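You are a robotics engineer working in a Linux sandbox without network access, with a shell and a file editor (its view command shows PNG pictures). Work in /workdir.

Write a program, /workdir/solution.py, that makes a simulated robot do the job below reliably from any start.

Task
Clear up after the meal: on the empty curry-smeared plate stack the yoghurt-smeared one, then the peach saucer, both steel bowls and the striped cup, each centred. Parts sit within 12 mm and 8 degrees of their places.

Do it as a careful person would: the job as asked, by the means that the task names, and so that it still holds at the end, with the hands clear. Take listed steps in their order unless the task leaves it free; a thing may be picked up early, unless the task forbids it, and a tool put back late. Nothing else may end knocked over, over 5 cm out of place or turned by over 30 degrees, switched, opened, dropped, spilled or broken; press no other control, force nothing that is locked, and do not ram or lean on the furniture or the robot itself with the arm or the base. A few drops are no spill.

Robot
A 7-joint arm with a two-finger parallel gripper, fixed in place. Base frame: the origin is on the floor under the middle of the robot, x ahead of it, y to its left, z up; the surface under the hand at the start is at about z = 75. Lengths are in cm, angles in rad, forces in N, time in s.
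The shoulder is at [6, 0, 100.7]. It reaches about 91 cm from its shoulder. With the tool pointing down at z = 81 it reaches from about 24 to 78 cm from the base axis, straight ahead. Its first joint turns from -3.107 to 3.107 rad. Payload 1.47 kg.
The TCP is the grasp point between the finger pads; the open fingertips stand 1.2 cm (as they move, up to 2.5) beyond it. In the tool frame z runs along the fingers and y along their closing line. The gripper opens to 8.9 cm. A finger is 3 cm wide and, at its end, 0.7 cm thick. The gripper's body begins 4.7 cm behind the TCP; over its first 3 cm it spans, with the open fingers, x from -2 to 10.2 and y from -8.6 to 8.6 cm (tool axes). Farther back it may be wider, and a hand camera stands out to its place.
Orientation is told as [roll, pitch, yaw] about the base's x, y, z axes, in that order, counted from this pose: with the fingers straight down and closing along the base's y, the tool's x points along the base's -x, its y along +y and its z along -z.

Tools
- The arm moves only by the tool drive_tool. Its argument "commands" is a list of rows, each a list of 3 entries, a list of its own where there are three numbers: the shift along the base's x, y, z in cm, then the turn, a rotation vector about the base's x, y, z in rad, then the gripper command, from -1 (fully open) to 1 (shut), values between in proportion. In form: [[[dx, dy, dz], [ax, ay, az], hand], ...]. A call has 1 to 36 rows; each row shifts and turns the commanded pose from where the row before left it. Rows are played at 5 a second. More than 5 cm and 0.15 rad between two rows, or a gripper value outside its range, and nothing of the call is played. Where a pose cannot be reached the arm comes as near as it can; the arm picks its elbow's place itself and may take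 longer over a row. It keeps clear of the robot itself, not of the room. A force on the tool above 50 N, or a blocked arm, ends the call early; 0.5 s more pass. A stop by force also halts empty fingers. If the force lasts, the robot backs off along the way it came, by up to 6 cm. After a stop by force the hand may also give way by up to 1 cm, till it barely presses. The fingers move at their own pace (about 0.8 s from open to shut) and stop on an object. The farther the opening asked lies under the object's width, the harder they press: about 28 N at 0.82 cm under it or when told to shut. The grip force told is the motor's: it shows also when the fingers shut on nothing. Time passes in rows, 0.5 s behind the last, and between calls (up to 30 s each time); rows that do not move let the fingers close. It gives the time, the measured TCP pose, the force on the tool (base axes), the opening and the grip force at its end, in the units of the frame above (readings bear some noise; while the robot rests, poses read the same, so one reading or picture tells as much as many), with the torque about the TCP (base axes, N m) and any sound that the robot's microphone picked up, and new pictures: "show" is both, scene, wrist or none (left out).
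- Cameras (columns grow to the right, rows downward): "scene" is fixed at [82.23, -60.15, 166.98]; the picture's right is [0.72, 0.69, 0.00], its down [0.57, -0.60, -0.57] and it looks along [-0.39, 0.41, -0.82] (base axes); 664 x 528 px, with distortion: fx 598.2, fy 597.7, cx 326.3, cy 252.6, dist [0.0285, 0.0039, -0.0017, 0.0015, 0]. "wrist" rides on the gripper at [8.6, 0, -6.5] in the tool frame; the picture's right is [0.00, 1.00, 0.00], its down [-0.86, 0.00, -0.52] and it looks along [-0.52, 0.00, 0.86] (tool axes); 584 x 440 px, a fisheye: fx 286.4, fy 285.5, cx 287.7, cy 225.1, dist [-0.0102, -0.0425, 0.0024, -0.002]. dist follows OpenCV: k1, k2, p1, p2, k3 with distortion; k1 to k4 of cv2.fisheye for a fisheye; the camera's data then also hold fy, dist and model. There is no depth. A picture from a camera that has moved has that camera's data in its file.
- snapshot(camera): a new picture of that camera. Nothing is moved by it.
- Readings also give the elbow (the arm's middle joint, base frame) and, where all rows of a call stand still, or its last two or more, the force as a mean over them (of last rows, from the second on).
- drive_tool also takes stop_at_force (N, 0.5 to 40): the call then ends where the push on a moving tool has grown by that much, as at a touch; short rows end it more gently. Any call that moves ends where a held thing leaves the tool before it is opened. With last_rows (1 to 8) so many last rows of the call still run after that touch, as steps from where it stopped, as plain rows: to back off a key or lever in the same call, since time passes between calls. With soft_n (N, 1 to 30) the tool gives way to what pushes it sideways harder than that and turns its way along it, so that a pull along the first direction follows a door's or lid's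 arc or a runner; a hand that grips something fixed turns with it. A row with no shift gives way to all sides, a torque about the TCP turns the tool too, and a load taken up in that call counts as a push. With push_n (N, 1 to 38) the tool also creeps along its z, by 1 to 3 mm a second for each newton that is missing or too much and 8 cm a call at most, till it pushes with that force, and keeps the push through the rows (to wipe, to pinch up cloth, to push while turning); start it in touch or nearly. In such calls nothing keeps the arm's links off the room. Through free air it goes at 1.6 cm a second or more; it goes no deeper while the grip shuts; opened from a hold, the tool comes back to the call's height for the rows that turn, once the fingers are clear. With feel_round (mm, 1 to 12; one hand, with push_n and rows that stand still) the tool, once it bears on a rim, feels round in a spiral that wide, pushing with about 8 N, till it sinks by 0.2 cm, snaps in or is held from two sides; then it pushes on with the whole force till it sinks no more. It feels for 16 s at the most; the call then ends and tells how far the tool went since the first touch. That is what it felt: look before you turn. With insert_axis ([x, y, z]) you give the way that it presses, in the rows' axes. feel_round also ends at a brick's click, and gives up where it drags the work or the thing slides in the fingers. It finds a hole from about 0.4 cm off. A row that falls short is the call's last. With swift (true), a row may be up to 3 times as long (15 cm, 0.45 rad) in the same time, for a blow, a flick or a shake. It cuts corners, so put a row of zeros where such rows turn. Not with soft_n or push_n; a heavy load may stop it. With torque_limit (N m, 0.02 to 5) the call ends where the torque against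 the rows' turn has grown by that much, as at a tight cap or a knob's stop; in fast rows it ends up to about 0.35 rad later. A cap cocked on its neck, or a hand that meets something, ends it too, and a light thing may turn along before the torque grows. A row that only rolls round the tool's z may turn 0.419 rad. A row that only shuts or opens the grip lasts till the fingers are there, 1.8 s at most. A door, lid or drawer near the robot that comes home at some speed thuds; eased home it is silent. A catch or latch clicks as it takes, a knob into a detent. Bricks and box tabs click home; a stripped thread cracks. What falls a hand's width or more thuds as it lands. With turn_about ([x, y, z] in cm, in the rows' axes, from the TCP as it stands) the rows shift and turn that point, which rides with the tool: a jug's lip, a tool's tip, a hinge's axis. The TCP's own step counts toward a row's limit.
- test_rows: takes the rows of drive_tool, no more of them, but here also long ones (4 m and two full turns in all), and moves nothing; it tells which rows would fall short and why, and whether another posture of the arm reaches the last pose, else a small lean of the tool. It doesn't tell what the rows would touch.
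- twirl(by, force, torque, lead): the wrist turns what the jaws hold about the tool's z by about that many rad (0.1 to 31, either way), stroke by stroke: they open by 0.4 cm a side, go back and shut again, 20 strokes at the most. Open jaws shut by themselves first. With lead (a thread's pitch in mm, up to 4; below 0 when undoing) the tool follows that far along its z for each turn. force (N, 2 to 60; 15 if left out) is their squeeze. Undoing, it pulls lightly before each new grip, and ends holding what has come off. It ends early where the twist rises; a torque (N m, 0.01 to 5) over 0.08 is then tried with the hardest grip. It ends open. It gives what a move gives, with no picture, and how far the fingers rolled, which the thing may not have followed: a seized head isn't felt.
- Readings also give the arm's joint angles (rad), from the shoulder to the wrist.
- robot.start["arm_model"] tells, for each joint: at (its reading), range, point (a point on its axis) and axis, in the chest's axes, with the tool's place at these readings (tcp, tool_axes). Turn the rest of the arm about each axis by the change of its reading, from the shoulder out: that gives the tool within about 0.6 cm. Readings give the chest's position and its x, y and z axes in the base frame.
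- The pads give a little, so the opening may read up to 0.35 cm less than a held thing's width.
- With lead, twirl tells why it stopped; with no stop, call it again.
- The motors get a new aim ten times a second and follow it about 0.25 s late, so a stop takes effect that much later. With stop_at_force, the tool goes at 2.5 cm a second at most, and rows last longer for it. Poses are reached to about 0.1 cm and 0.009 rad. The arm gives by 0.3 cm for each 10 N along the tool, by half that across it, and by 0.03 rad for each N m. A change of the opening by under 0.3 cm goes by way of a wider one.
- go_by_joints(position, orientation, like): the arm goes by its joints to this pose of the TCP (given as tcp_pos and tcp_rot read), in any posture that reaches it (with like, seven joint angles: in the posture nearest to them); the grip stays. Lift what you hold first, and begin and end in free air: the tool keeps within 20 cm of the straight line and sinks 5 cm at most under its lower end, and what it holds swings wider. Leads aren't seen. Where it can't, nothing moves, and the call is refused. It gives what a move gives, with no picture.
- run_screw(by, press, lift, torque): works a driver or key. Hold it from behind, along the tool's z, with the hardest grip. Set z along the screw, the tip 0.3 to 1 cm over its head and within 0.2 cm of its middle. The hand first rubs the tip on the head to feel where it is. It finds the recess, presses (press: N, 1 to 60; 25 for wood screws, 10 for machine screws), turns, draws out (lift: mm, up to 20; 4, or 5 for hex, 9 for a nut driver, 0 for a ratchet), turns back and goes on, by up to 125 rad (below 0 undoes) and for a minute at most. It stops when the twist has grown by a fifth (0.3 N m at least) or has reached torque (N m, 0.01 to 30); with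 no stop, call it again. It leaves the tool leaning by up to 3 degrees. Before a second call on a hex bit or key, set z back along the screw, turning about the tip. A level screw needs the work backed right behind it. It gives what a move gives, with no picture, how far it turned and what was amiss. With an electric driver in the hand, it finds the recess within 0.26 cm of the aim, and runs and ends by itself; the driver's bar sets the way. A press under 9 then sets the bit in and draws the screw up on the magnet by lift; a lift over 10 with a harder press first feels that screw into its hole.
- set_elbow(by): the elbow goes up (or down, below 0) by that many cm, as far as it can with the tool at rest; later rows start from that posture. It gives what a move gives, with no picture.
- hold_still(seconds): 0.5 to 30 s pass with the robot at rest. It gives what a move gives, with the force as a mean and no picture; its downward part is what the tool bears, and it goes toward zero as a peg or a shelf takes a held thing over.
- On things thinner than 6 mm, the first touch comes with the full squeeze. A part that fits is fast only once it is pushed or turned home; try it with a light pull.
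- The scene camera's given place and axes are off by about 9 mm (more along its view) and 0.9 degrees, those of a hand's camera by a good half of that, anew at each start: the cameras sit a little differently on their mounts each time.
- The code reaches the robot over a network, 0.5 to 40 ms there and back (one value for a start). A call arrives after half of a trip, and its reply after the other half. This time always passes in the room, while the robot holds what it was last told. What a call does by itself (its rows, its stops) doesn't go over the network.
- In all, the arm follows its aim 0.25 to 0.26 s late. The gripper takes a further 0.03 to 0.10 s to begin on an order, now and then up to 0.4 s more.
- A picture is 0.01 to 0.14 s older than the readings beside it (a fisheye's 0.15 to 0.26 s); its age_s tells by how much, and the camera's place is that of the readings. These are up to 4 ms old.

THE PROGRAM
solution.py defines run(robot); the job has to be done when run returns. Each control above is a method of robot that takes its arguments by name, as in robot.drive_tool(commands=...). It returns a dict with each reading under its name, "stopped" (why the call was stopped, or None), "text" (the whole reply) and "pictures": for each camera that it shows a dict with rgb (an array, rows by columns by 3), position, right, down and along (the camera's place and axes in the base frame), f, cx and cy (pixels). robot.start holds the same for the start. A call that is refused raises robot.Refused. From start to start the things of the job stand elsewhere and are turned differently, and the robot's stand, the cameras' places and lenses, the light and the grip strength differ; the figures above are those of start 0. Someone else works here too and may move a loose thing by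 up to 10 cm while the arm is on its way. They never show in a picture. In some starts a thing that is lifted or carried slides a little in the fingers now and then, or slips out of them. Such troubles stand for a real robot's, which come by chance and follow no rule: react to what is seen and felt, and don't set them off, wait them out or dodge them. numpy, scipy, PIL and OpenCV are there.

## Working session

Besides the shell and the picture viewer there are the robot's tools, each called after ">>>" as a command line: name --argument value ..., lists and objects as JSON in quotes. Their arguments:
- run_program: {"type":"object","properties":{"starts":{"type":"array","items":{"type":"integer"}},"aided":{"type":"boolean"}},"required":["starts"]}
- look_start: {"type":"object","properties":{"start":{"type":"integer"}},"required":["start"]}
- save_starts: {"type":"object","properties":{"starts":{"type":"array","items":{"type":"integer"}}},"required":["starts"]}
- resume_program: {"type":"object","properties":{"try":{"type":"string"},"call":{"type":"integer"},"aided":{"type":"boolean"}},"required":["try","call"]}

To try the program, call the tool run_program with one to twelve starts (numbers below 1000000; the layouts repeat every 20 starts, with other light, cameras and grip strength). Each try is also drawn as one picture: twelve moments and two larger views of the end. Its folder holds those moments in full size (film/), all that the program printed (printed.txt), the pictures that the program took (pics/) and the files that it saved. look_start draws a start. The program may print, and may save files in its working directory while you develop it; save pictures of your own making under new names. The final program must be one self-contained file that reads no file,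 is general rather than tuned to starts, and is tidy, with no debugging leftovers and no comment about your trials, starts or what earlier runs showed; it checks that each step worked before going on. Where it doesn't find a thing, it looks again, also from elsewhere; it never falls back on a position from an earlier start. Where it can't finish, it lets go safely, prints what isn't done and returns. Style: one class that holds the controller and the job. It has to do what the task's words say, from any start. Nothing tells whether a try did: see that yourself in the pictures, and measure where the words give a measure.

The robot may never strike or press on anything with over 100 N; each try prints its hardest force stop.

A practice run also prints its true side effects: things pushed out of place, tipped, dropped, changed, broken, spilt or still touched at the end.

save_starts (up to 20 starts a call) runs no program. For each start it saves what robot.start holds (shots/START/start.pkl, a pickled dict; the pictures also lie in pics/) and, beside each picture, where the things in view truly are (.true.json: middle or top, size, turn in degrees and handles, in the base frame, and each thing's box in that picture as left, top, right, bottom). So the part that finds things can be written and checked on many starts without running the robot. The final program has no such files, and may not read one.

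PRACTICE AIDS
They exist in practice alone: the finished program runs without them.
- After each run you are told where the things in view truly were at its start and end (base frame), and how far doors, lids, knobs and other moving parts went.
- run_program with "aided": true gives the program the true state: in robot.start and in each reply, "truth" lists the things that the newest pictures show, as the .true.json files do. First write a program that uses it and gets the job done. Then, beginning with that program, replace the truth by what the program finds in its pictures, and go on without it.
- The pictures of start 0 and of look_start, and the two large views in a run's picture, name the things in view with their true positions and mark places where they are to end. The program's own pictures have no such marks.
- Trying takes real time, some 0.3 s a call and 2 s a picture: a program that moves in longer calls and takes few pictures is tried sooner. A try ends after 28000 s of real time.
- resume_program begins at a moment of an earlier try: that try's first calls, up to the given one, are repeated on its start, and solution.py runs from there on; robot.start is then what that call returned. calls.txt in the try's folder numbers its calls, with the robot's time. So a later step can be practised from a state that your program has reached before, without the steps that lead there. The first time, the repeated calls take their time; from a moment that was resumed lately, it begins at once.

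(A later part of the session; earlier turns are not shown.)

>>> run_program --starts '[0,5,16,3,12,9]' --aided true

```text
start 0: the program ran to its end; ended at 251 s after 189 calls; force stops 0; side effects: none; picture: runs/009_start0/film.png
truly, at the start (base frame, cm): curry plate middle [55.1, -0.9, 76.4], turned -95.0 degrees; yoghurt plate middle [41.8, -14.2, 76.4], turned -60.0 degrees; peach saucer middle [75.6, -4.9, 76.1], turned -143.0 degrees; steel bowl middle [9.5, -43.6, 76.5], turned -125.0 degrees; steel bowl middle [48.0, -53.5, 76.5], turned -137.0 degrees; striped cup middle [29.0, -25.3, 78.4], turned -125.0 degrees; jug lid middle [62.2, -20.1, 97.0], turned -17.0 degrees; jug lid middle [55.2, -36.8, 99.7], turned -43.0 degrees; water jug middle [59.8, -19.4, 85.9], turned -17.0 degrees; water jug middle [53.6, -35.3, 86.9], turned -43.0 degrees; paper scrap middle [26.7, -33.4, 75.1], its own corners [[29.3, -31.2, 75.0], [23.8, -31.7, 75.0], [24.2, -35.7, 75.0], [29.6, -35.2, 75.0]], 100% lying open; newspaper sheet middle [27.7, -43.4, 75.1], its own corners [[36.8, -34.1, 75.1], [20.4, -32.8, 75.2], [18.7, -52.7, 75.0], [35.1, -54.1, 75.3]], 100% lying open; holder cap middle [61.5, 11.4, 76.4], turned -94.0 degrees
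truly, at the end (base frame, cm): curry plate middle [55.1, -1.0, 76.4], turned -95.0 degrees; yoghurt plate middle [55.1, -1.0, 76.9], turned -28.0 degrees; peach saucer middle [55.0, -0.6, 77.1], turned -149.0 degrees; steel bowl middle [54.7, -1.0, 78.0], turned -54.0 degrees; steel bowl middle [54.9, -1.0, 78.9], turned 14.0 degrees; striped cup middle [54.6, -2.3, 81.2], turned -95.0 degrees; holder cap middle [61.5, 11.4, 76.4], turned -94.0 degrees; toothpick holder middle [64.9, 11.4, 76.4], turned -91.0 degrees; jug lid middle [62.2, -20.1, 97.0], turned -17.0 degrees; water jug middle [59.8, -19.4, 85.9], turned -17.0 degrees; pizza box inner wall middle [78.2, 11.0, 75.1], turned to -0.0 degrees (shut 90.0, open 0.0); pizza box wall top middle [80.3, 13.1, 75.1], turned to -0.0 degrees (shut 90.0, open 0.0); pizza box left front ear middle [74.1, 23.6, 75.1], turned to -0.0 degrees (shut 90.0, open 0.0); pizza box front wall middle [82.4, 15.2, 75.1], turned to -0.0 degrees (shut 90.0, open 0.0); chicken scrap middle [84.7, -18.5, 76.5], turned -162.0 degrees; pizza box right front ear middle [90.8, 6.9, 75.1], turned to -0.0 degrees (shut 90.0, open 0.0)
truly, parts that move: pizza box left front ear turns from 90 (shut) to 0 (open) degrees: -0 at the start, -0 to -0 on the way, -0 at the end; pizza box inner wall turns from 90 (shut) to 0 (open) degrees: -0 at the start, -0 to -0 on the way, -0 at the end; pizza box wall top turns from 90 (shut) to 0 (open) degrees: -0 at the start, -0 to -0 on the way, -0 at the end; pizza box front wall turns from 90 (shut) to 0 (open) degrees: -0 at the start, -0 to -0 on the way, -0 at the end; pizza box right front ear turns from 90 (shut) to 0 (open) degrees: -0 at the start, -0 to -0 on the way, -0 at the end; pizza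 box left side turns from 90 (shut) to 0 (open) degrees: 0 at the start, 0 to 0 on the way, 0 at the end

start 5: the program ran to its end; ended at 236 s after 187 calls; force stops 0; side effects: teal jug was pushed out of place; picture: runs/009_start5/film.png
truly, at the start (base frame, cm): curry plate middle [65.7, 2.6, 76.4], turned -95.0 degrees; yoghurt plate middle [52.4, -10.6, 76.4], turned -60.0 degrees; peach saucer middle [86.4, 0.4, 76.1], turned -139.0 degrees; steel bowl middle [21.7, -37.8, 76.5], turned -135.0 degrees; steel bowl middle [57.9, -48.3, 76.5], turned -132.0 degrees; striped cup middle [39.6, -21.8, 78.4], turned -125.0 degrees
truly, at the end (base frame, cm): curry plate middle [65.8, 2.5, 76.4], turned -95.0 degrees; yoghurt plate middle [65.8, 2.4, 77.1], turned -61.0 degrees; peach saucer middle [65.8, 2.8, 77.3], turned -152.0 degrees; steel bowl middle [65.7, 1.8, 78.2], turned -90.0 degrees; steel bowl middle [65.7, 1.9, 78.9], turned 90.0 degrees; striped cup middle [32.7, -17.3, 77.7], turned -144.0 degrees; paper scrap middle [37.3, -29.9, 75.1], its own corners [[39.9, -27.7, 75.0], [34.4, -28.1, 75.0], [34.8, -32.1, 75.0], [40.3, -31.7, 75.0]], 100% lying open; newspaper sheet middle [38.3, -39.9, 75.1], its own corners [[47.4, -30.6, 75.1], [31.0, -29.2, 75.2], [29.3, -49.1, 75.0], [45.7, -50.5, 75.3]], 100% lying open; plastic wrapper middle [27.3, -48.5, 75.2], its own corners [[30.0, -41.4, 75.5], [20.3, -51.4, 75.2], [24.6, -55.5, 75.0], [34.3, -45.5, 75.2]], 100% lying open; water jug middle [64.2, -31.8, 86.9], turned -43.0 degrees; jug lid middle [65.8, -33.3, 99.7], turned -43.0 degrees; bread cloth middle [35.6, -57.6, 76.1], its own corners [[41.7, -54.0, 75.2], [34.6, -48.5, 75.6], [32.1, -64.7, 70.5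], [44.2, -56.7, 75.8]], 31% lying open; water jug middle [76.7, -15.1, 85.9], turned -48.0 degrees; jug lid middle [78.4, -17.0, 97.0], turned -48.0 degrees
truly, parts that move: pizza box inner wall turns from 90 (shut) to 0 (open) degrees: -0 at the start, -0 to -0 on the way, -0 at the end; pizza box wall top turns from 90 (shut) to 0 (open) degrees: -0 at the start, -0 to -0 on the way, -0 at the end; pizza box left front ear turns from 90 (shut) to 0 (open) degrees: -0 at the start, -0 to -0 on the way, -0 at the end; pizza box front wall turns from 90 (shut) to 0 (open) degrees: -0 at the start, -0 to -0 on the way, -0 at the end; pizza box right front ear turns from 90 (shut) to 0 (open) degrees: -0 at the start, -0 to -0 on the way, -0 at the end; pizza box left side turns from 90 (shut) to 0 (open) degrees: 0 at the start, 0 to 0 on the way, 0 at the end

start 16: the program ran to its end; ended at 230 s after 171 calls; force stops 0; side effects: none; picture: runs/009_start16/film.png
truly, at the start (base frame, cm): curry plate middle [43.3, -29.6, 76.4], turned -140.0 degrees; yoghurt plate middle [24.5, -29.6, 76.4], turned -105.0 degrees; peach saucer middle [55.6, -44.4, 76.1], turned 179.0 degrees; steel bowl middle [-17.6, -28.1, 76.5], turned 174.0 degrees; steel bowl middle [0.2, -56.7, 76.5], turned 179.0 degrees; striped cup middle [7.6, -28.4, 78.4], turned -170.0 degrees; jug lid middle [18.0, -55.1, 99.7], turned -88.0 degrees; water jug middle [17.9, -52.9, 86.9], turned -88.0 degrees; jug lid middle [34.7, -48.3, 97.0], turned -62.0 degrees; paper scrap middle [0.2, -32.5, 75.1], its own corners [[3.6, -32.8, 75.0], [-0.6, -29.2, 75.0], [-3.1, -32.3, 75.0], [1.1, -35.8, 75.0]], 100% lying open; newspaper sheet middle [-6.1, -40.3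, 75.1], its own corners [[6.8, -40.1, 75.1], [-3.8, -27.6, 75.2], [-19.1, -40.5, 75.0], [-8.4, -53.0, 75.3]], 100% lying open; water jug middle [33.6, -46.0, 85.9], turned -62.0 degrees; plastic wrapper middle [-20.0, -38.6, 75.2], its own corners [[-13.1, -35.5, 75.5], [-27.0, -35.7, 75.2], [-26.9, -41.6, 75.0], [-13.0, -41.4, 75.2]], 100% lying open; bread cloth middle [-20.6, -50.9, 76.1], its own corners [[-13.7, -52.6, 75.2], [-14.8, -43.7, 75.6], [-28.1, -53.5, 70.5], [-13.9, -56.4, 75.8]], 31% lying open
truly, at the end (base frame, cm): curry plate middle [43.3, -29.7, 76.4], turned -140.0 degrees; yoghurt plate middle [43.2, -29.7, 77.1], turned -104.0 degrees; peach saucer middle [43.6, -29.6, 77.3], turned 180.0 degrees; steel bowl middle [43.0, -30.3, 78.2], turned -112.0 degrees; steel bowl middle [43.0, -30.3, 78.8], turned 45.0 degrees; striped cup middle [42.3, -30.5, 81.2], turned -140.0 degrees; holder cap middle [56.6, -25.5, 76.4], turned -139.0 degrees; toothpick holder middle [58.9, -27.9, 76.4], turned -136.0 degrees; jug lid middle [34.7, -48.3, 97.0], turned -62.0 degrees; water jug middle [33.6, -46.0, 85.9], turned -62.0 degrees; pizza box inner wall middle [68.1, -37.5, 75.1], turned to -0.0 degrees (shut 90.0, open 0.0); pizza box wall top middle [71.0, -37.5, 75.1], turned to -0.0 degrees (shut 90.0, open 0.0); pizza box left front ear middle [74.1, -25.7, 75.1], turned to -0.0 degrees (shut 90.0, open 0.0); pizza box front wall middle [74.0, -37.5, 75.1], turned to -0.0 degrees (shut 90.0, open 0.0); pizza box right front ear middle [74.1, -49.3, 75.1], turned to -0.0 degrees (shut 90.0, open 0.0); chicken scrap middle [51.8, -63.0, 76.5], turned 153.0 degrees
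truly, parts that move: pizza box inner wall turns from 90 (shut) to 0 (open) degrees: -0 at the start, -0 to -0 on the way, -0 at the end; pizza box left front ear turns from 90 (shut) to 0 (open) degrees: -0 at the start, -0 to -0 on the way, -0 at the end; pizza box wall top turns from 90 (shut) to 0 (open) degrees: -0 at the start, -0 to -0 on the way, -0 at the end; pizza box front wall turns from 90 (shut) to 0 (open) degrees: -0 at the start, -0 to -0 on the way, -0 at the end; pizza box right front ear turns from 90 (shut) to 0 (open) degrees: -0 at the start, -0 to -0 on the way, -0 at the end; pizza box left side turns from 90 (shut) to 0 (open) degrees: 0 at the start, 0 to 0 on the way, 0 at the end

start 3: the program ran to its end; ended at 238 s after 168 calls; force stops 0; side effects: none; picture: runs/009_start3/film.png
truly, at the start (base frame, cm): curry plate middle [29.6, 33.3, 76.4], turned -50.0 degrees; yoghurt plate middle [29.6, 14.5, 76.4], turned -15.0 degrees; peach saucer middle [41.8, 45.9, 76.1], turned -81.0 degrees; steel bowl middle [28.3, -28.7, 76.5], turned -86.0 degrees; steel bowl middle [58.4, -8.4, 76.5], turned -84.0 degrees; striped cup middle [28.4, -2.4, 78.4], turned -80.0 degrees; holder cap middle [25.5, 46.6, 76.4], turned -49.0 degrees; toothpick holder middle [27.9, 48.9, 76.4], turned -46.0 degrees; pizza box left front ear middle [25.7, 64.1, 75.1], turned to -0.0 degrees (shut 90.0, open 0.0); jug lid middle [48.2, 24.8, 97.0], turned 28.0 degrees; pizza box inner wall middle [37.5, 58.1, 75.1], turned to -0.0 degrees (shut 90.0, open 0.0); pizza box wall top middle [37.5, 61.0, 75.1], turned to -0.0 degrees (shut 90.0, open 0.0); water jug middle [46.0, 23.6, 85.9], turned 28.0 degrees; pizza box front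 wall middle [37.5, 64.0, 75.1], turned to -0.0 degrees (shut 90.0, open 0.0)
truly, at the end (base frame, cm): curry plate middle [29.8, 33.2, 76.4], turned -51.0 degrees; yoghurt plate middle [29.8, 33.2, 76.9], turned -28.0 degrees; peach saucer middle [29.6, 33.4, 77.1], turned -95.0 degrees; steel bowl middle [29.7, 32.8, 78.0], turned 3.0 degrees; steel bowl middle [29.7, 32.8, 78.7], turned 89.0 degrees; striped cup middle [29.1, 32.3, 81.0], turned -141.0 degrees; holder cap middle [25.5, 46.6, 76.4], turned -49.0 degrees; toothpick holder middle [27.9, 48.9, 76.4], turned -46.0 degrees; jug lid middle [48.2, 24.8, 97.0], turned 28.0 degrees; water jug middle [46.0, 23.6, 85.9], turned 28.0 degrees; pizza box inner wall middle [37.5, 58.1, 75.1], turned to -0.0 degrees (shut 90.0, open 0.0); pizza box wall top middle [37.5, 61.0, 75.1], turned to -0.0 degrees (shut 90.0, open 0.0); pizza box left front ear middle [25.7, 64.1, 75.1], turned to -0.0 degrees (shut 90.0, open 0.0); pizza box front wall middle [37.5, 64.0, 75.1], turned to -0.0 degrees (shut 90.0, open 0.0); water jug middle [52.9, 8.0, 86.9], turned 2.0 degrees; pizza box right front ear middle [49.3, 64.1, 75.1], turned to -0.0 degrees (shut 90.0, open 0.0)
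truly, parts that move: pizza box left front ear turns from 90 (shut) to 0 (open) degrees: -0 at the start, -0 to -0 on the way, -0 at the end; pizza box inner wall turns from 90 (shut) to 0 (open) degrees: -0 at the start, -0 to -0 on the way, -0 at the end; pizza box wall top turns from 90 (shut) to 0 (open) degrees: -0 at the start, -0 to -0 on the way, -0 at the end; pizza box front wall turns from 90 (shut) to 0 (open) degrees: -0 at the start, -0 to -0 on the way, -0 at the end; pizza box right front ear turns from 90 (shut) to 0 (open) degrees: -0 at the start, -0 to -0 on the way, -0 at the end; pizza box left side turns from 90 (shut) to 0 (open) degrees: 0 at the start, 0 to 0 on the way, 0 at the end

start 12: the program ran to its end; ended at 226 s after 173 calls; force stops 0; side effects: none; picture: runs/009_start12/film.png
truly, at the start (base frame, cm): curry plate middle [55.1, -0.9, 76.4], turned -95.0 degrees; yoghurt plate middle [41.8, -14.2, 76.4], turned -60.0 degrees; peach saucer middle [76.4, -4.2, 76.1], turned -140.0 degrees; steel bowl middle [9.8, -44.0, 76.5], turned -143.0 degrees; steel bowl middle [48.2, -53.6, 76.5], turned -26.0 degrees; striped cup middle [28.1, -24.5, 78.4], turned -127.0 degrees; holder cap middle [61.5, 11.4, 76.4], turned -94.0 degrees; toothpick holder middle [64.9, 11.4, 76.4], turned -91.0 degrees; pizza box left front ear middle [74.1, 23.6, 75.1], turned to -0.0 degrees (shut 90.0, open 0.0)
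truly, at the end (base frame, cm): curry plate middle [55.2, -1.0, 76.4], turned -95.0 degrees; yoghurt plate middle [55.2, -1.0, 76.9], turned -28.0 degrees; peach saucer middle [55.1, -0.8, 77.1], turned -139.0 degrees; steel bowl middle [55.2, -1.0, 78.0], turned -68.0 degrees; steel bowl middle [55.2, -1.0, 78.6], turned 112.0 degrees; striped cup middle [55.0, -2.5, 80.9], turned -97.0 degrees; holder cap middle [61.5, 11.4, 76.4], turned -94.0 degrees; toothpick holder middle [64.9, 11.4, 76.4], turned -91.0 degrees; jug lid middle [62.2, -20.1, 97.0], turned -17.0 degrees; water jug middle [59.8, -19.4, 85.9], turned -17.0 degrees; pizza box inner wall middle [78.2, 11.0, 75.1], turned to -0.0 degrees (shut 90.0, open 0.0); pizza box wall top middle [80.3, 13.1, 75.1], turned to -0.0 degrees (shut 90.0, open 0.0); pizza box left front ear middle [74.1, 23.6, 75.1], turned to -0.0 degrees (shut 90.0, open 0.0); pizza box front wall middle [82.4, 15.2, 75.1], turned to -0.0 degrees (shut 90.0, open 0.0); chicken scrap middle [84.7, -18.5, 76.5], turned -162.0 degrees; pizza box right front ear middle [90.8, 6.9, 75.1], turned to -0.0 degrees (shut 90.0, open 0.0)
truly, parts that move: pizza box left front ear turns from 90 (shut) to 0 (open) degrees: -0 at the start, -0 to -0 on the way, -0 at the end; pizza box inner wall turns from 90 (shut) to 0 (open) degrees: -0 at the start, -0 to -0 on the way, -0 at the end; pizza box wall top turns from 90 (shut) to 0 (open) degrees: -0 at the start, -0 to -0 on the way, -0 at the end; pizza box front wall turns from 90 (shut) to 0 (open) degrees: -0 at the start, -0 to -0 on the way, -0 at the end; pizza box right front ear turns from 90 (shut) to 0 (open) degrees: -0 at the start, -0 to -0 on the way, -0 at the end; pizza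 box left side turns from 90 (shut) to 0 (open) degrees: 0 at the start, 0 to 0 on the way, 0 at the end

start 9: the program ran to its end; ended at 240 s after 178 calls; force stops 0; side effects: bread bowl was pushed out of place; picture: runs/009_start9/film.png
truly, at the start (base frame, cm): curry plate middle [29.6, 38.3, 76.4], turned -50.0 degrees; yoghurt plate middle [29.6, 19.5, 76.4], turned -15.0 degrees; peach saucer middle [46.9, 51.1, 76.1], turned -90.0 degrees; steel bowl middle [27.5, -22.8, 76.5], turned -80.0 degrees; steel bowl middle [61.4, -2.7, 76.5], turned -92.0 degrees; striped cup middle [28.4, 2.6, 78.4], turned -80.0 degrees; holder cap middle [25.5, 51.6, 76.4], turned -49.0 degrees; toothpick holder middle [27.9, 53.9, 76.4], turned -46.0 degrees; jug lid middle [48.2, 29.8, 97.0], turned 28.0 degrees
truly, at the end (base frame, cm): curry plate middle [29.7, 38.1, 76.4], turned -50.0 degrees; yoghurt plate middle [29.8, 38.0, 77.0], turned -30.0 degrees; peach saucer middle [29.7, 38.5, 77.1], turned -106.0 degrees; steel bowl middle [29.9, 38.0, 78.1], turned 11.0 degrees; steel bowl middle [67.9, 0.4, 76.5], turned -105.0 degrees; striped cup middle [28.5, 37.7, 80.4], turned -160.0 degrees; holder cap middle [25.5, 51.6, 76.4], turned -49.0 degrees; toothpick holder middle [27.9, 53.9, 76.4], turned -46.0 degrees; jug lid middle [48.3, 29.8, 97.0], turned 28.0 degrees; water jug middle [46.0, 28.6, 85.9], turned 28.0 degrees; pizza box inner wall middle [37.5, 63.1, 75.1], turned to -0.0 degrees (shut 90.0, open 0.0); pizza box wall top middle [37.5, 66.0, 75.1], turned to -0.0 degrees (shut 90.0, open 0.0); pizza box left front ear middle [25.7, 69.1, 75.1], turned to -0.0 degrees (shut 90.0, open 0.0); pizza box front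 wall middle [37.5, 69.0, 75.1], turned to -0.0 degrees (shut 90.0, open 0.0); water jug middle [52.9, 12.9, 86.9], turned 2.0 degrees; pizza box right front ear middle [49.3, 69.1, 75.1], turned to -0.0 degrees (shut 90.0, open 0.0)
truly, parts that move: pizza box inner wall turns from 90 (shut) to 0 (open) degrees: -0 at the start, -0 to -0 on the way, -0 at the end; pizza box wall top turns from 90 (shut) to 0 (open) degrees: -0 at the start, -0 to -0 on the way, -0 at the end; pizza box left front ear turns from 90 (shut) to 0 (open) degrees: -0 at the start, -0 to -0 on the way, -0 at the end; pizza box front wall turns from 90 (shut) to 0 (open) degrees: -0 at the start, -0 to -0 on the way, -0 at the end; pizza box right front ear turns from 90 (shut) to 0 (open) degrees: -0 at the start, -0 to -0 on the way, -0 at the end
```

```bash
cd /workdir && for s in 0 5 16 3 12 9; do echo == $s; grep -E "TROUBLE|MOVED|REFUSED|PLACED|Trace|Error|real" runs/009_start$s/log.txt | cut -c1-170; done
```

```text
== 0
PLACED yoghurt plate [-0.1  0.   0.5] tilt 0
TROUBLE peach saucer the fingers missed the peach saucer
MOVED peach saucer [75.6  -4.9  77.15] [72.6  -9.   77.15]
PLACED peach saucer [0.1  0.4  0.37] tilt 0
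PLACED steel bowl 1 [-0.1  -0.1   1.82] tilt 0
PLACED steel bowl 2 [-0.2   0.    2.72] tilt 7
PLACED striped cup [-0.38  0.04  6.83] tilt 6
real 370.5559170246124
== 5
PLACED yoghurt plate [-0.1  0.1  0.7] tilt 2
PLACED peach saucer [0.   0.3  0.57] tilt 1
PLACED steel bowl 1 [ 0.   -0.1   1.92] tilt 1
PLACED steel bowl 2 [-0.1  -0.6   2.62] tilt 1
MOVED striped cup [ 40.37 -20.69  81.8 ] [ 34.77 -19.27  81.  ]
TROUBLE striped cup the fingers missed the striped cup
MOVED striped cup [ 34.77 -19.27  81.  ] [ 34.34 -18.13  81.1 ]
TROUBLE striped cup stopped in row 3: the held thing left the tool; the commanded pose is now the measured one
TROUBLE striped cup stopped in row 3: the held thing left the tool; the commanded pose is now the measured one
real 346.5620801448822
== 16
PLACED yoghurt plate [-0.1  0.1  0.7] tilt 1
PLACED peach saucer [0.4  0.2  0.57] tilt 1
PLACED steel bowl 1 [ 0.   -0.2   1.92] tilt 1
PLACED steel bowl 2 [-0.3  -0.6   2.62] tilt 1
PLACED striped cup [0.03 0.07 6.83] tilt 1
real 354.73739647865295
== 3
PLACED yoghurt plate [0.  0.  0.5] tilt 0
PLACED peach saucer [-0.2   0.2   0.37] tilt 0
PLACED steel bowl 1 [0.   0.   1.72] tilt 0
PLACED steel bowl 2 [ 0.   -0.2   2.72] tilt 7
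PLACED striped cup [ 0.35 -0.05  6.62] tilt 0
real 333.3385615348816
== 12
PLACED yoghurt plate [0.  0.  0.5] tilt 0
PLACED peach saucer [-0.1   0.2   0.37] tilt 0
PLACED steel bowl 1 [ 0.1  -0.1   1.72] tilt 0
PLACED steel bowl 2 [0.   0.   2.42] tilt 0
PLACED striped cup [-0.04 -0.16  6.53] tilt 0
real 334.1182460784912
== 9
PLACED yoghurt plate [ 0.  -0.1  0.6] tilt 1
PLACED peach saucer [0.   0.4  0.47] tilt 1
PLACED steel bowl 1 [ 0.2  -0.1   1.82] tilt 1
TROUBLE steel bowl 2 the fingers missed the steel bowl 2
MOVED steel bowl 2 [61.4 -2.7 78. ] [67.3 -6.1 78. ]
TROUBLE steel bowl 2 stopped in row 3: the held thing left the tool; the commanded pose is now the measured one
MOVED steel bowl 2 [67.3 -6.1 78. ] [67.8 -3.1 78. ]
TROUBLE steel bowl 2 the fingers missed the steel bowl 2
MOVED steel bowl 2 [67.8 -3.1 78. ] [67.9  0.4 78. ]
PLACED striped cup [0.07 0.06 6.03] tilt 1
real 359.0467143058777
```

View /workdir/runs/009_start5/film.png

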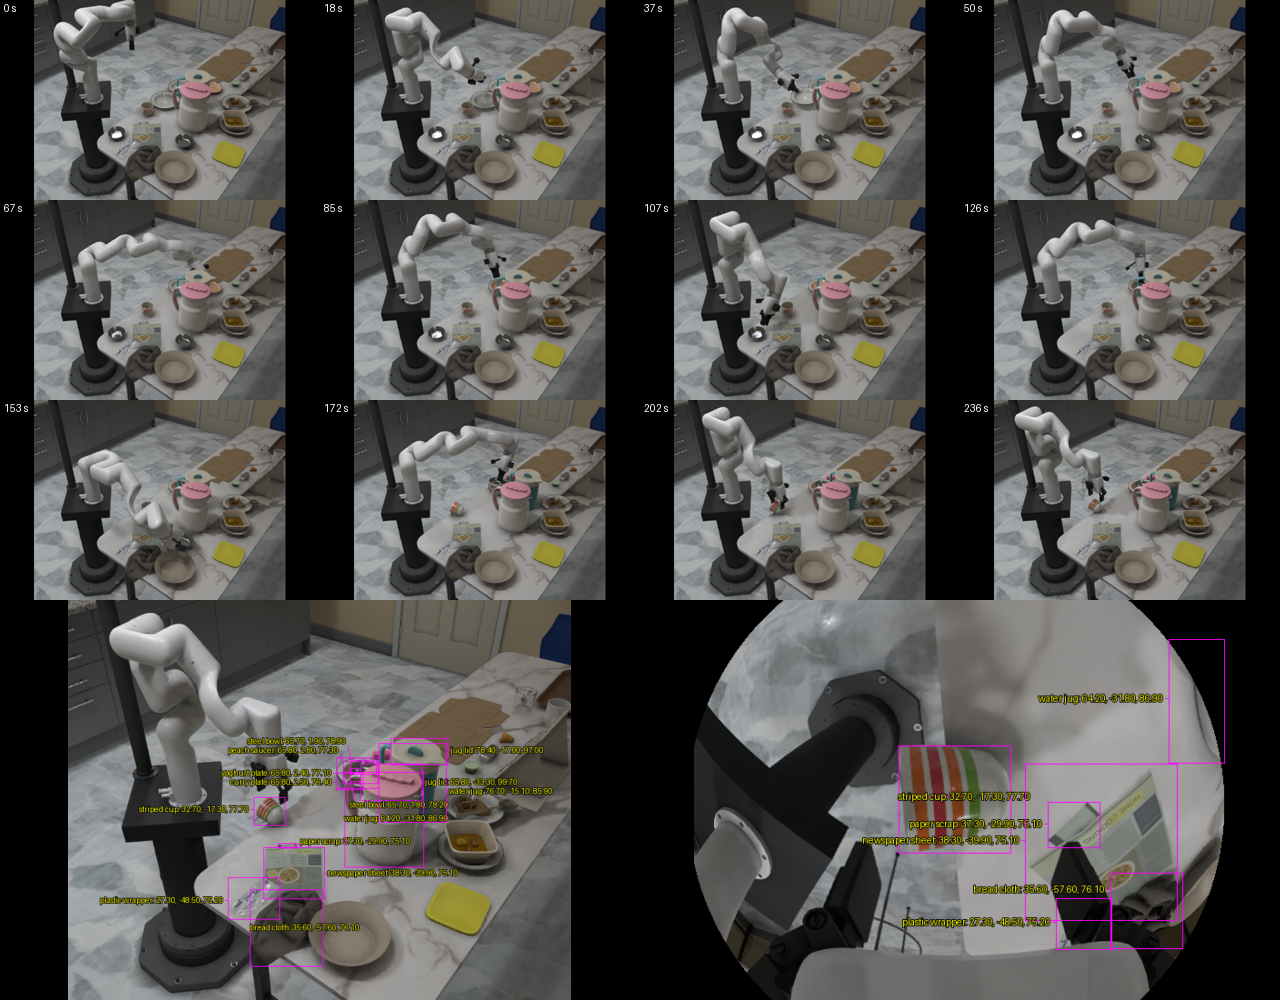

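```bash
cd /workdir && awk '/== steel bowl 2/,/== striped/' runs/009_start5/log.txt | cut -c1-130; python - <<'E'
import pickle
L=pickle.load(open('runs/009_start5/log.pkl','rb'))
for i,(tag,r) in enumerate(L):
    print(i,tag,[(t['name'][:7],t['centre'],t['tilt']) for t in r['truth'] if t['name']=='striped cup' or (t['name']=='water jug' and t['size'][2]<23)])
E
```

```text
== steel bowl 2
   . go_by t 136.4 dt 1.2 [ 68.23   3.87 103.02] 2.58 [-0.1, -0.5, 0.2] dq 0.01 dp 0.01  
   . go_by t 137.7 dt 1.3 [ 63.65 -23.12 108.81] 2.58 [0.3, -0.3, -0.2] dq 0.02 dp 0.11  
   . go_by t 138.9 dt 1.2 [ 47.66 -45.07 115.73] 2.58 [-0.6, 0.1, 0.1] dq 0.02 dp 0.11  
   . go_by t 140.9 dt 2.0 [ 53.17 -50.85  92.78] 2.58 [0.5, 0.2, 0.5] dq 0.02 dp 0.13  
   . drive t 145.0 dt 4.1 [ 53.18 -50.94  92.6 ] 2.0 [0.0, 0.6, 0.0]   
   . go_by t 146.1 dt 1.1 [ 52.13 -51.96  88.66] 2.0 [-0.5, 0.7, 0.2] dq 0.00 dp 0.07  
   . drive t 149.6 dt 3.5 [ 52.08 -52.02  81.55] 2.0 [-0.3, 0.2, 0.3]   
   . drive t 151.7 dt 2.1 [ 53.71 -51.03  78.62] 2.0 [-0.8, 0.4, 0.4]   
   . drive t 153.4 dt 1.7 [ 53.71 -51.04  78.59] 0.62 [-0.4, -0.3, -0.1]   
   . drive t 155.5 dt 2.1 [ 53.71 -51.01  81.4 ] 0.62 [-1.0, -0.5, -0.1]   
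HAND steel bowl 2 true-pred [-0.04  0.    0.46] tilt 4 pred 0.1 gap 0.62
   . drive t 157.1 dt 1.6 [ 53.74 -51.01  80.73] 0.62 [-0.1, 0.5, -0.3]   
   . go_by t 158.1 dt 1.0 [ 50.14 -47.96  80.74] 0.62 [-0.7, -0.3, -0.6] dq 0.01 dp 0.05  
   . go_by t 159.5 dt 1.4 [ 45.35 -39.75  80.64] 0.62 [0.5, -0.4, -1.2] dq 0.02 dp 0.07  
   . go_by t 161.3 dt 1.8 [ 46.81 -30.21  81.87] 0.62 [-0.6, 0.7, 0.0] dq 0.01 dp 0.09  
   . go_by t 162.3 dt 1.0 [ 49.92 -23.22  80.82] 0.62 [0.0, 0.5, 0.0] dq 0.01 dp 0.06  
   . go_by t 163.5 dt 1.2 [ 45.13 -15.01  82.15] 0.62 [-0.7, 0.2, 1.0] dq 0.06 dp 0.02  
   . go_by t 164.3 dt 0.8 [ 43.5  -12.36  81.21] 0.62 [0.3, 0.9, -0.9] dq 0.09 dp 0.10  
   . go_by t 165.3 dt 1.0 [51.47 -6.98 82.94] 0.62 [0.3, 0.6, -0.3] dq 0.02 dp 0.07  
   . go_by t 166.1 dt 0.8 [52.16 -2.12 82.97] 0.62 [0.0, 0.1, -0.6] dq 0.05 dp 0.05  
   . go_by t 167.3 dt 1.2 [59.15  0.97 84.13] 0.62 [-2.8, 1.5, -1.7] dq 0.04 dp 0.08  
   . go_by t 168.8 dt 1.5 [63.32  4.05 84.16] 0.62 [-0.3, -0.2, -0.3] dq 0.02 dp 0.04  
   . go_by t 170.2 dt 1.4 [62.41  0.23 84.21] 0.62 [-1.4, 0.2, 0.7] dq 0.06 dp 0.04  
   . go_by t 171.7 dt 1.5 [64.85  4.27 84.23] 0.62 [1.3, 0.5, 0.6] dq 0.06 dp 0.14  
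   . go_by t 172.9 dt 1.2 [66.84  7.3  84.25] 0.62 [-0.2, -0.6, -1.3] dq 0.05 dp 0.10  
HAND steel bowl 2 true-pred [ 0.   -0.02 -0.04] tilt 4 pred 0.2 gap 0.62
   . drive t 175.3 dt 2.4 [66.85  7.35 82.06] 0.62 [0.4, 0.0, -0.1]  stopped in row 9: the force on the tool changed by as much a 
DOWN steel bowl 2 [0.   0.   4.12] 4
   . drive t 177.5 dt 2.2 [66.71  6.91 82.65] 2.04 [-0.1, 0.2, -0.3]   
   . drive t 179.4 dt 1.9 [66.92  7.92 85.17] 2.63 [-0.3, -0.3, 0.5]   
   . drive t 180.7 dt 1.3 [66.96  7.98 89.22] 2.63 [-0.4, -0.7, -0.4]   
   . go_by t 181.7 dt 1.0 [66.58  6.96 92.61] 2.63 [0.4, 0.5, 1.1] dq 0.02 dp 0.06  
   . go_by t 184.6 dt 2.9 [68.17  3.93 92.96] 2.63 [1.0, -0.2, -0.4] dq 0.00 dp 0.06  
PLACED steel bowl 2 [-0.1  -0.6   2.62] tilt 1
== striped cup
0 survey [('striped', [39.6, -21.8, 78.4], 0)]
1 survey [('striped', [39.6, -21.8, 78.4], 0)]
2 survey [('striped', [39.6, -21.8, 78.4], 0), ('water j', [70.4, -15.8, 85.9], 0)]
3 survey [('striped', [39.6, -21.8, 78.4], 0), ('water j', [70.4, -15.8, 85.9], 0)]
4 survey [('striped', [39.6, -21.8, 78.4], 0)]
5 survey [('striped', [39.6, -21.8, 78.4], 0)]
6 plates [('striped', [39.6, -21.8, 78.4], 0), ('water j', [70.4, -15.8, 85.9], 0)]
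7 plates [('striped', [39.6, -21.8, 78.4], 0), ('water j', [70.4, -15.8, 85.9], 0)]
8 look yoghurt plate [('striped', [39.6, -21.8, 78.4], 0), ('water j', [70.4, -15.8, 85.9], 0)]
9 hover yoghurt plate [('striped', [39.6, -21.8, 78.4], 0), ('water j', [70.4, -15.8, 85.9], 0)]
10 hand yoghurt plate [('striped', [39.6, -21.8, 78.4], 0), ('water j', [70.4, -15.8, 85.9], 0)]
11 hand yoghurt plate [('striped', [39.6, -21.8, 78.4], 0), ('water j', [70.4, -15.8, 85.9], 0)]
12 hand yoghurt plate [('striped', [39.6, -21.8, 78.4], 0), ('water j', [70.4, -15.8, 85.9], 0)]
13 down yoghurt plate [('striped', [39.6, -21.8, 78.4], 0), ('water j', [70.4, -15.8, 85.9], 0)]
14 check yoghurt plate [('striped', [39.6, -21.8, 78.4], 0), ('water j', [70.4, -15.8, 85.9], 0)]
15 check yoghurt plate [('striped', [39.6, -21.8, 78.4], 0), ('water j', [70.4, -15.8, 85.9], 0)]
16 look peach saucer [('striped', [39.6, -21.8, 78.4], 0), ('water j', [70.4, -15.8, 85.9], 0)]
17 hover peach saucer [('striped', [39.6, -21.8, 78.4], 0), ('water j', [70.4, -15.8, 85.9], 0)]
18 hand peach saucer [('striped', [39.6, -21.8, 78.4], 0), ('water j', [70.4, -15.8, 85.9], 0)]
19 hand peach saucer [('striped', [39.6, -21.8, 78.4], 0), ('water j', [70.4, -15.8, 85.9], 0)]
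20 hand peach saucer [('striped', [39.6, -21.8, 78.4], 0), ('water j', [70.4, -15.8, 85.9], 0)]
21 down peach saucer [('striped', [39.6, -21.8, 78.4], 0), ('water j', [70.4, -15.8, 85.9], 0)]
22 check peach saucer [('striped', [39.6, -21.8, 78.4], 0), ('water j', [70.4, -15.8, 85.9], 0)]
23 check peach saucer [('striped', [39.6, -21.8, 78.4], 0), ('water j', [70.4, -15.8, 85.9], 0)]
24 look steel bowl 1 [('striped', [39.6, -21.8, 78.4], 0), ('water j', [70.4, -15.8, 85.9], 0)]
25 hover steel bowl 1 [('striped', [39.6, -21.8, 78.4], 0)]
26 hand steel bowl 1 [('striped', [39.6, -21.8, 78.4], 0)]
27 hand steel bowl 1 [('striped', [39.6, -21.8, 78.4], 0), ('water j', [70.4, -15.8, 85.9], 0)]
28 down steel bowl 1 [('striped', [39.6, -21.8, 78.4], 0), ('water j', [70.4, -15.8, 85.9], 0)]
29 check steel bowl 1 [('striped', [39.6, -21.8, 78.4], 0), ('water j', [70.4, -15.8, 85.9], 0)]
30 check steel bowl 1 [('striped', [39.6, -21.8, 78.4], 0), ('water j', [70.4, -15.8, 85.9], 0)]
31 look steel bowl 2 [('striped', [39.6, -21.8, 78.4], 0)]
32 hover steel bowl 2 [('striped', [39.6, -21.8, 78.4], 0)]
33 hand steel bowl 2 [('striped', [39.6, -21.8, 78.4], 0)]
34 hand steel bowl 2 [('striped', [33.9, -20.3, 77.6], 79), ('water j', [76.7, -15.1, 85.9], 0)]
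35 down steel bowl 2 [('striped', [33.9, -20.3, 77.6], 79), ('water j', [76.7, -15.1, 85.9], 0)]
36 check steel bowl 2 [('striped', [33.9, -20.3, 77.6], 79), ('water j', [76.7, -15.1, 85.9], 0)]
37 check steel bowl 2 [('striped', [33.9, -20.3, 77.6], 79), ('water j', [76.7, -15.1, 85.9], 0)]
38 look striped cup [('striped', [33.9, -20.3, 77.6], 79), ('water j', [76.7, -15.1, 85.9], 0)]
39 hover striped cup [('striped', [33.9, -20.3, 77.6], 79), ('water j', [76.7, -15.1, 85.9], 0)]
40 trouble [('striped', [33.6, -19.2, 77.9], 73), ('water j', [76.7, -15.1, 85.9], 0)]
41 trouble2 [('striped', [33.4, -19.1, 77.7], 79), ('water j', [76.7, -15.1, 85.9], 0)]
42 hover striped cup [('striped', [33.4, -19.1, 77.7], 79), ('water j', [76.7, -15.1, 85.9], 0)]
43 look striped cup [('striped', [33.4, -19.1, 77.7], 79), ('water j', [76.7, -15.1, 85.9], 0)]
44 hover striped cup [('striped', [33.4, -19.1, 77.7], 79), ('water j', [76.7, -15.1, 85.9], 0)]
45 trouble [('striped', [33.2, -18.2, 77.8], 76), ('water j', [76.7, -15.1, 85.9], 0)]
46 trouble2 [('striped', [33.1, -18.1, 77.7], 79), ('water j', [76.7, -15.1, 85.9], 0)]
47 hover striped cup [('striped', [33.1, -18.1, 77.7], 79), ('water j', [76.7, -15.1, 85.9], 0)]
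48 look striped cup [('striped', [33.1, -18.1, 77.7], 79), ('water j', [76.7, -15.1, 85.9], 0)]
49 hover striped cup [('striped', [33.1, -18.1, 77.7], 79), ('water j', [76.7, -15.1, 85.9], 0)]
50 trouble [('striped', [32.8, -17.4, 77.8], 76), ('water j', [76.7, -15.1, 85.9], 0)]
51 trouble2 [('striped', [32.7, -17.3, 77.7], 79), ('water j', [76.7, -15.1, 85.9], 0)]
52 hover striped cup [('striped', [32.7, -17.3, 77.7], 79), ('water j', [76.7, -15.1, 85.9], 0)]
53 end [('striped', [32.7, -17.3, 77.7], 79), ('water j', [76.7, -15.1, 85.9], 0)]
```

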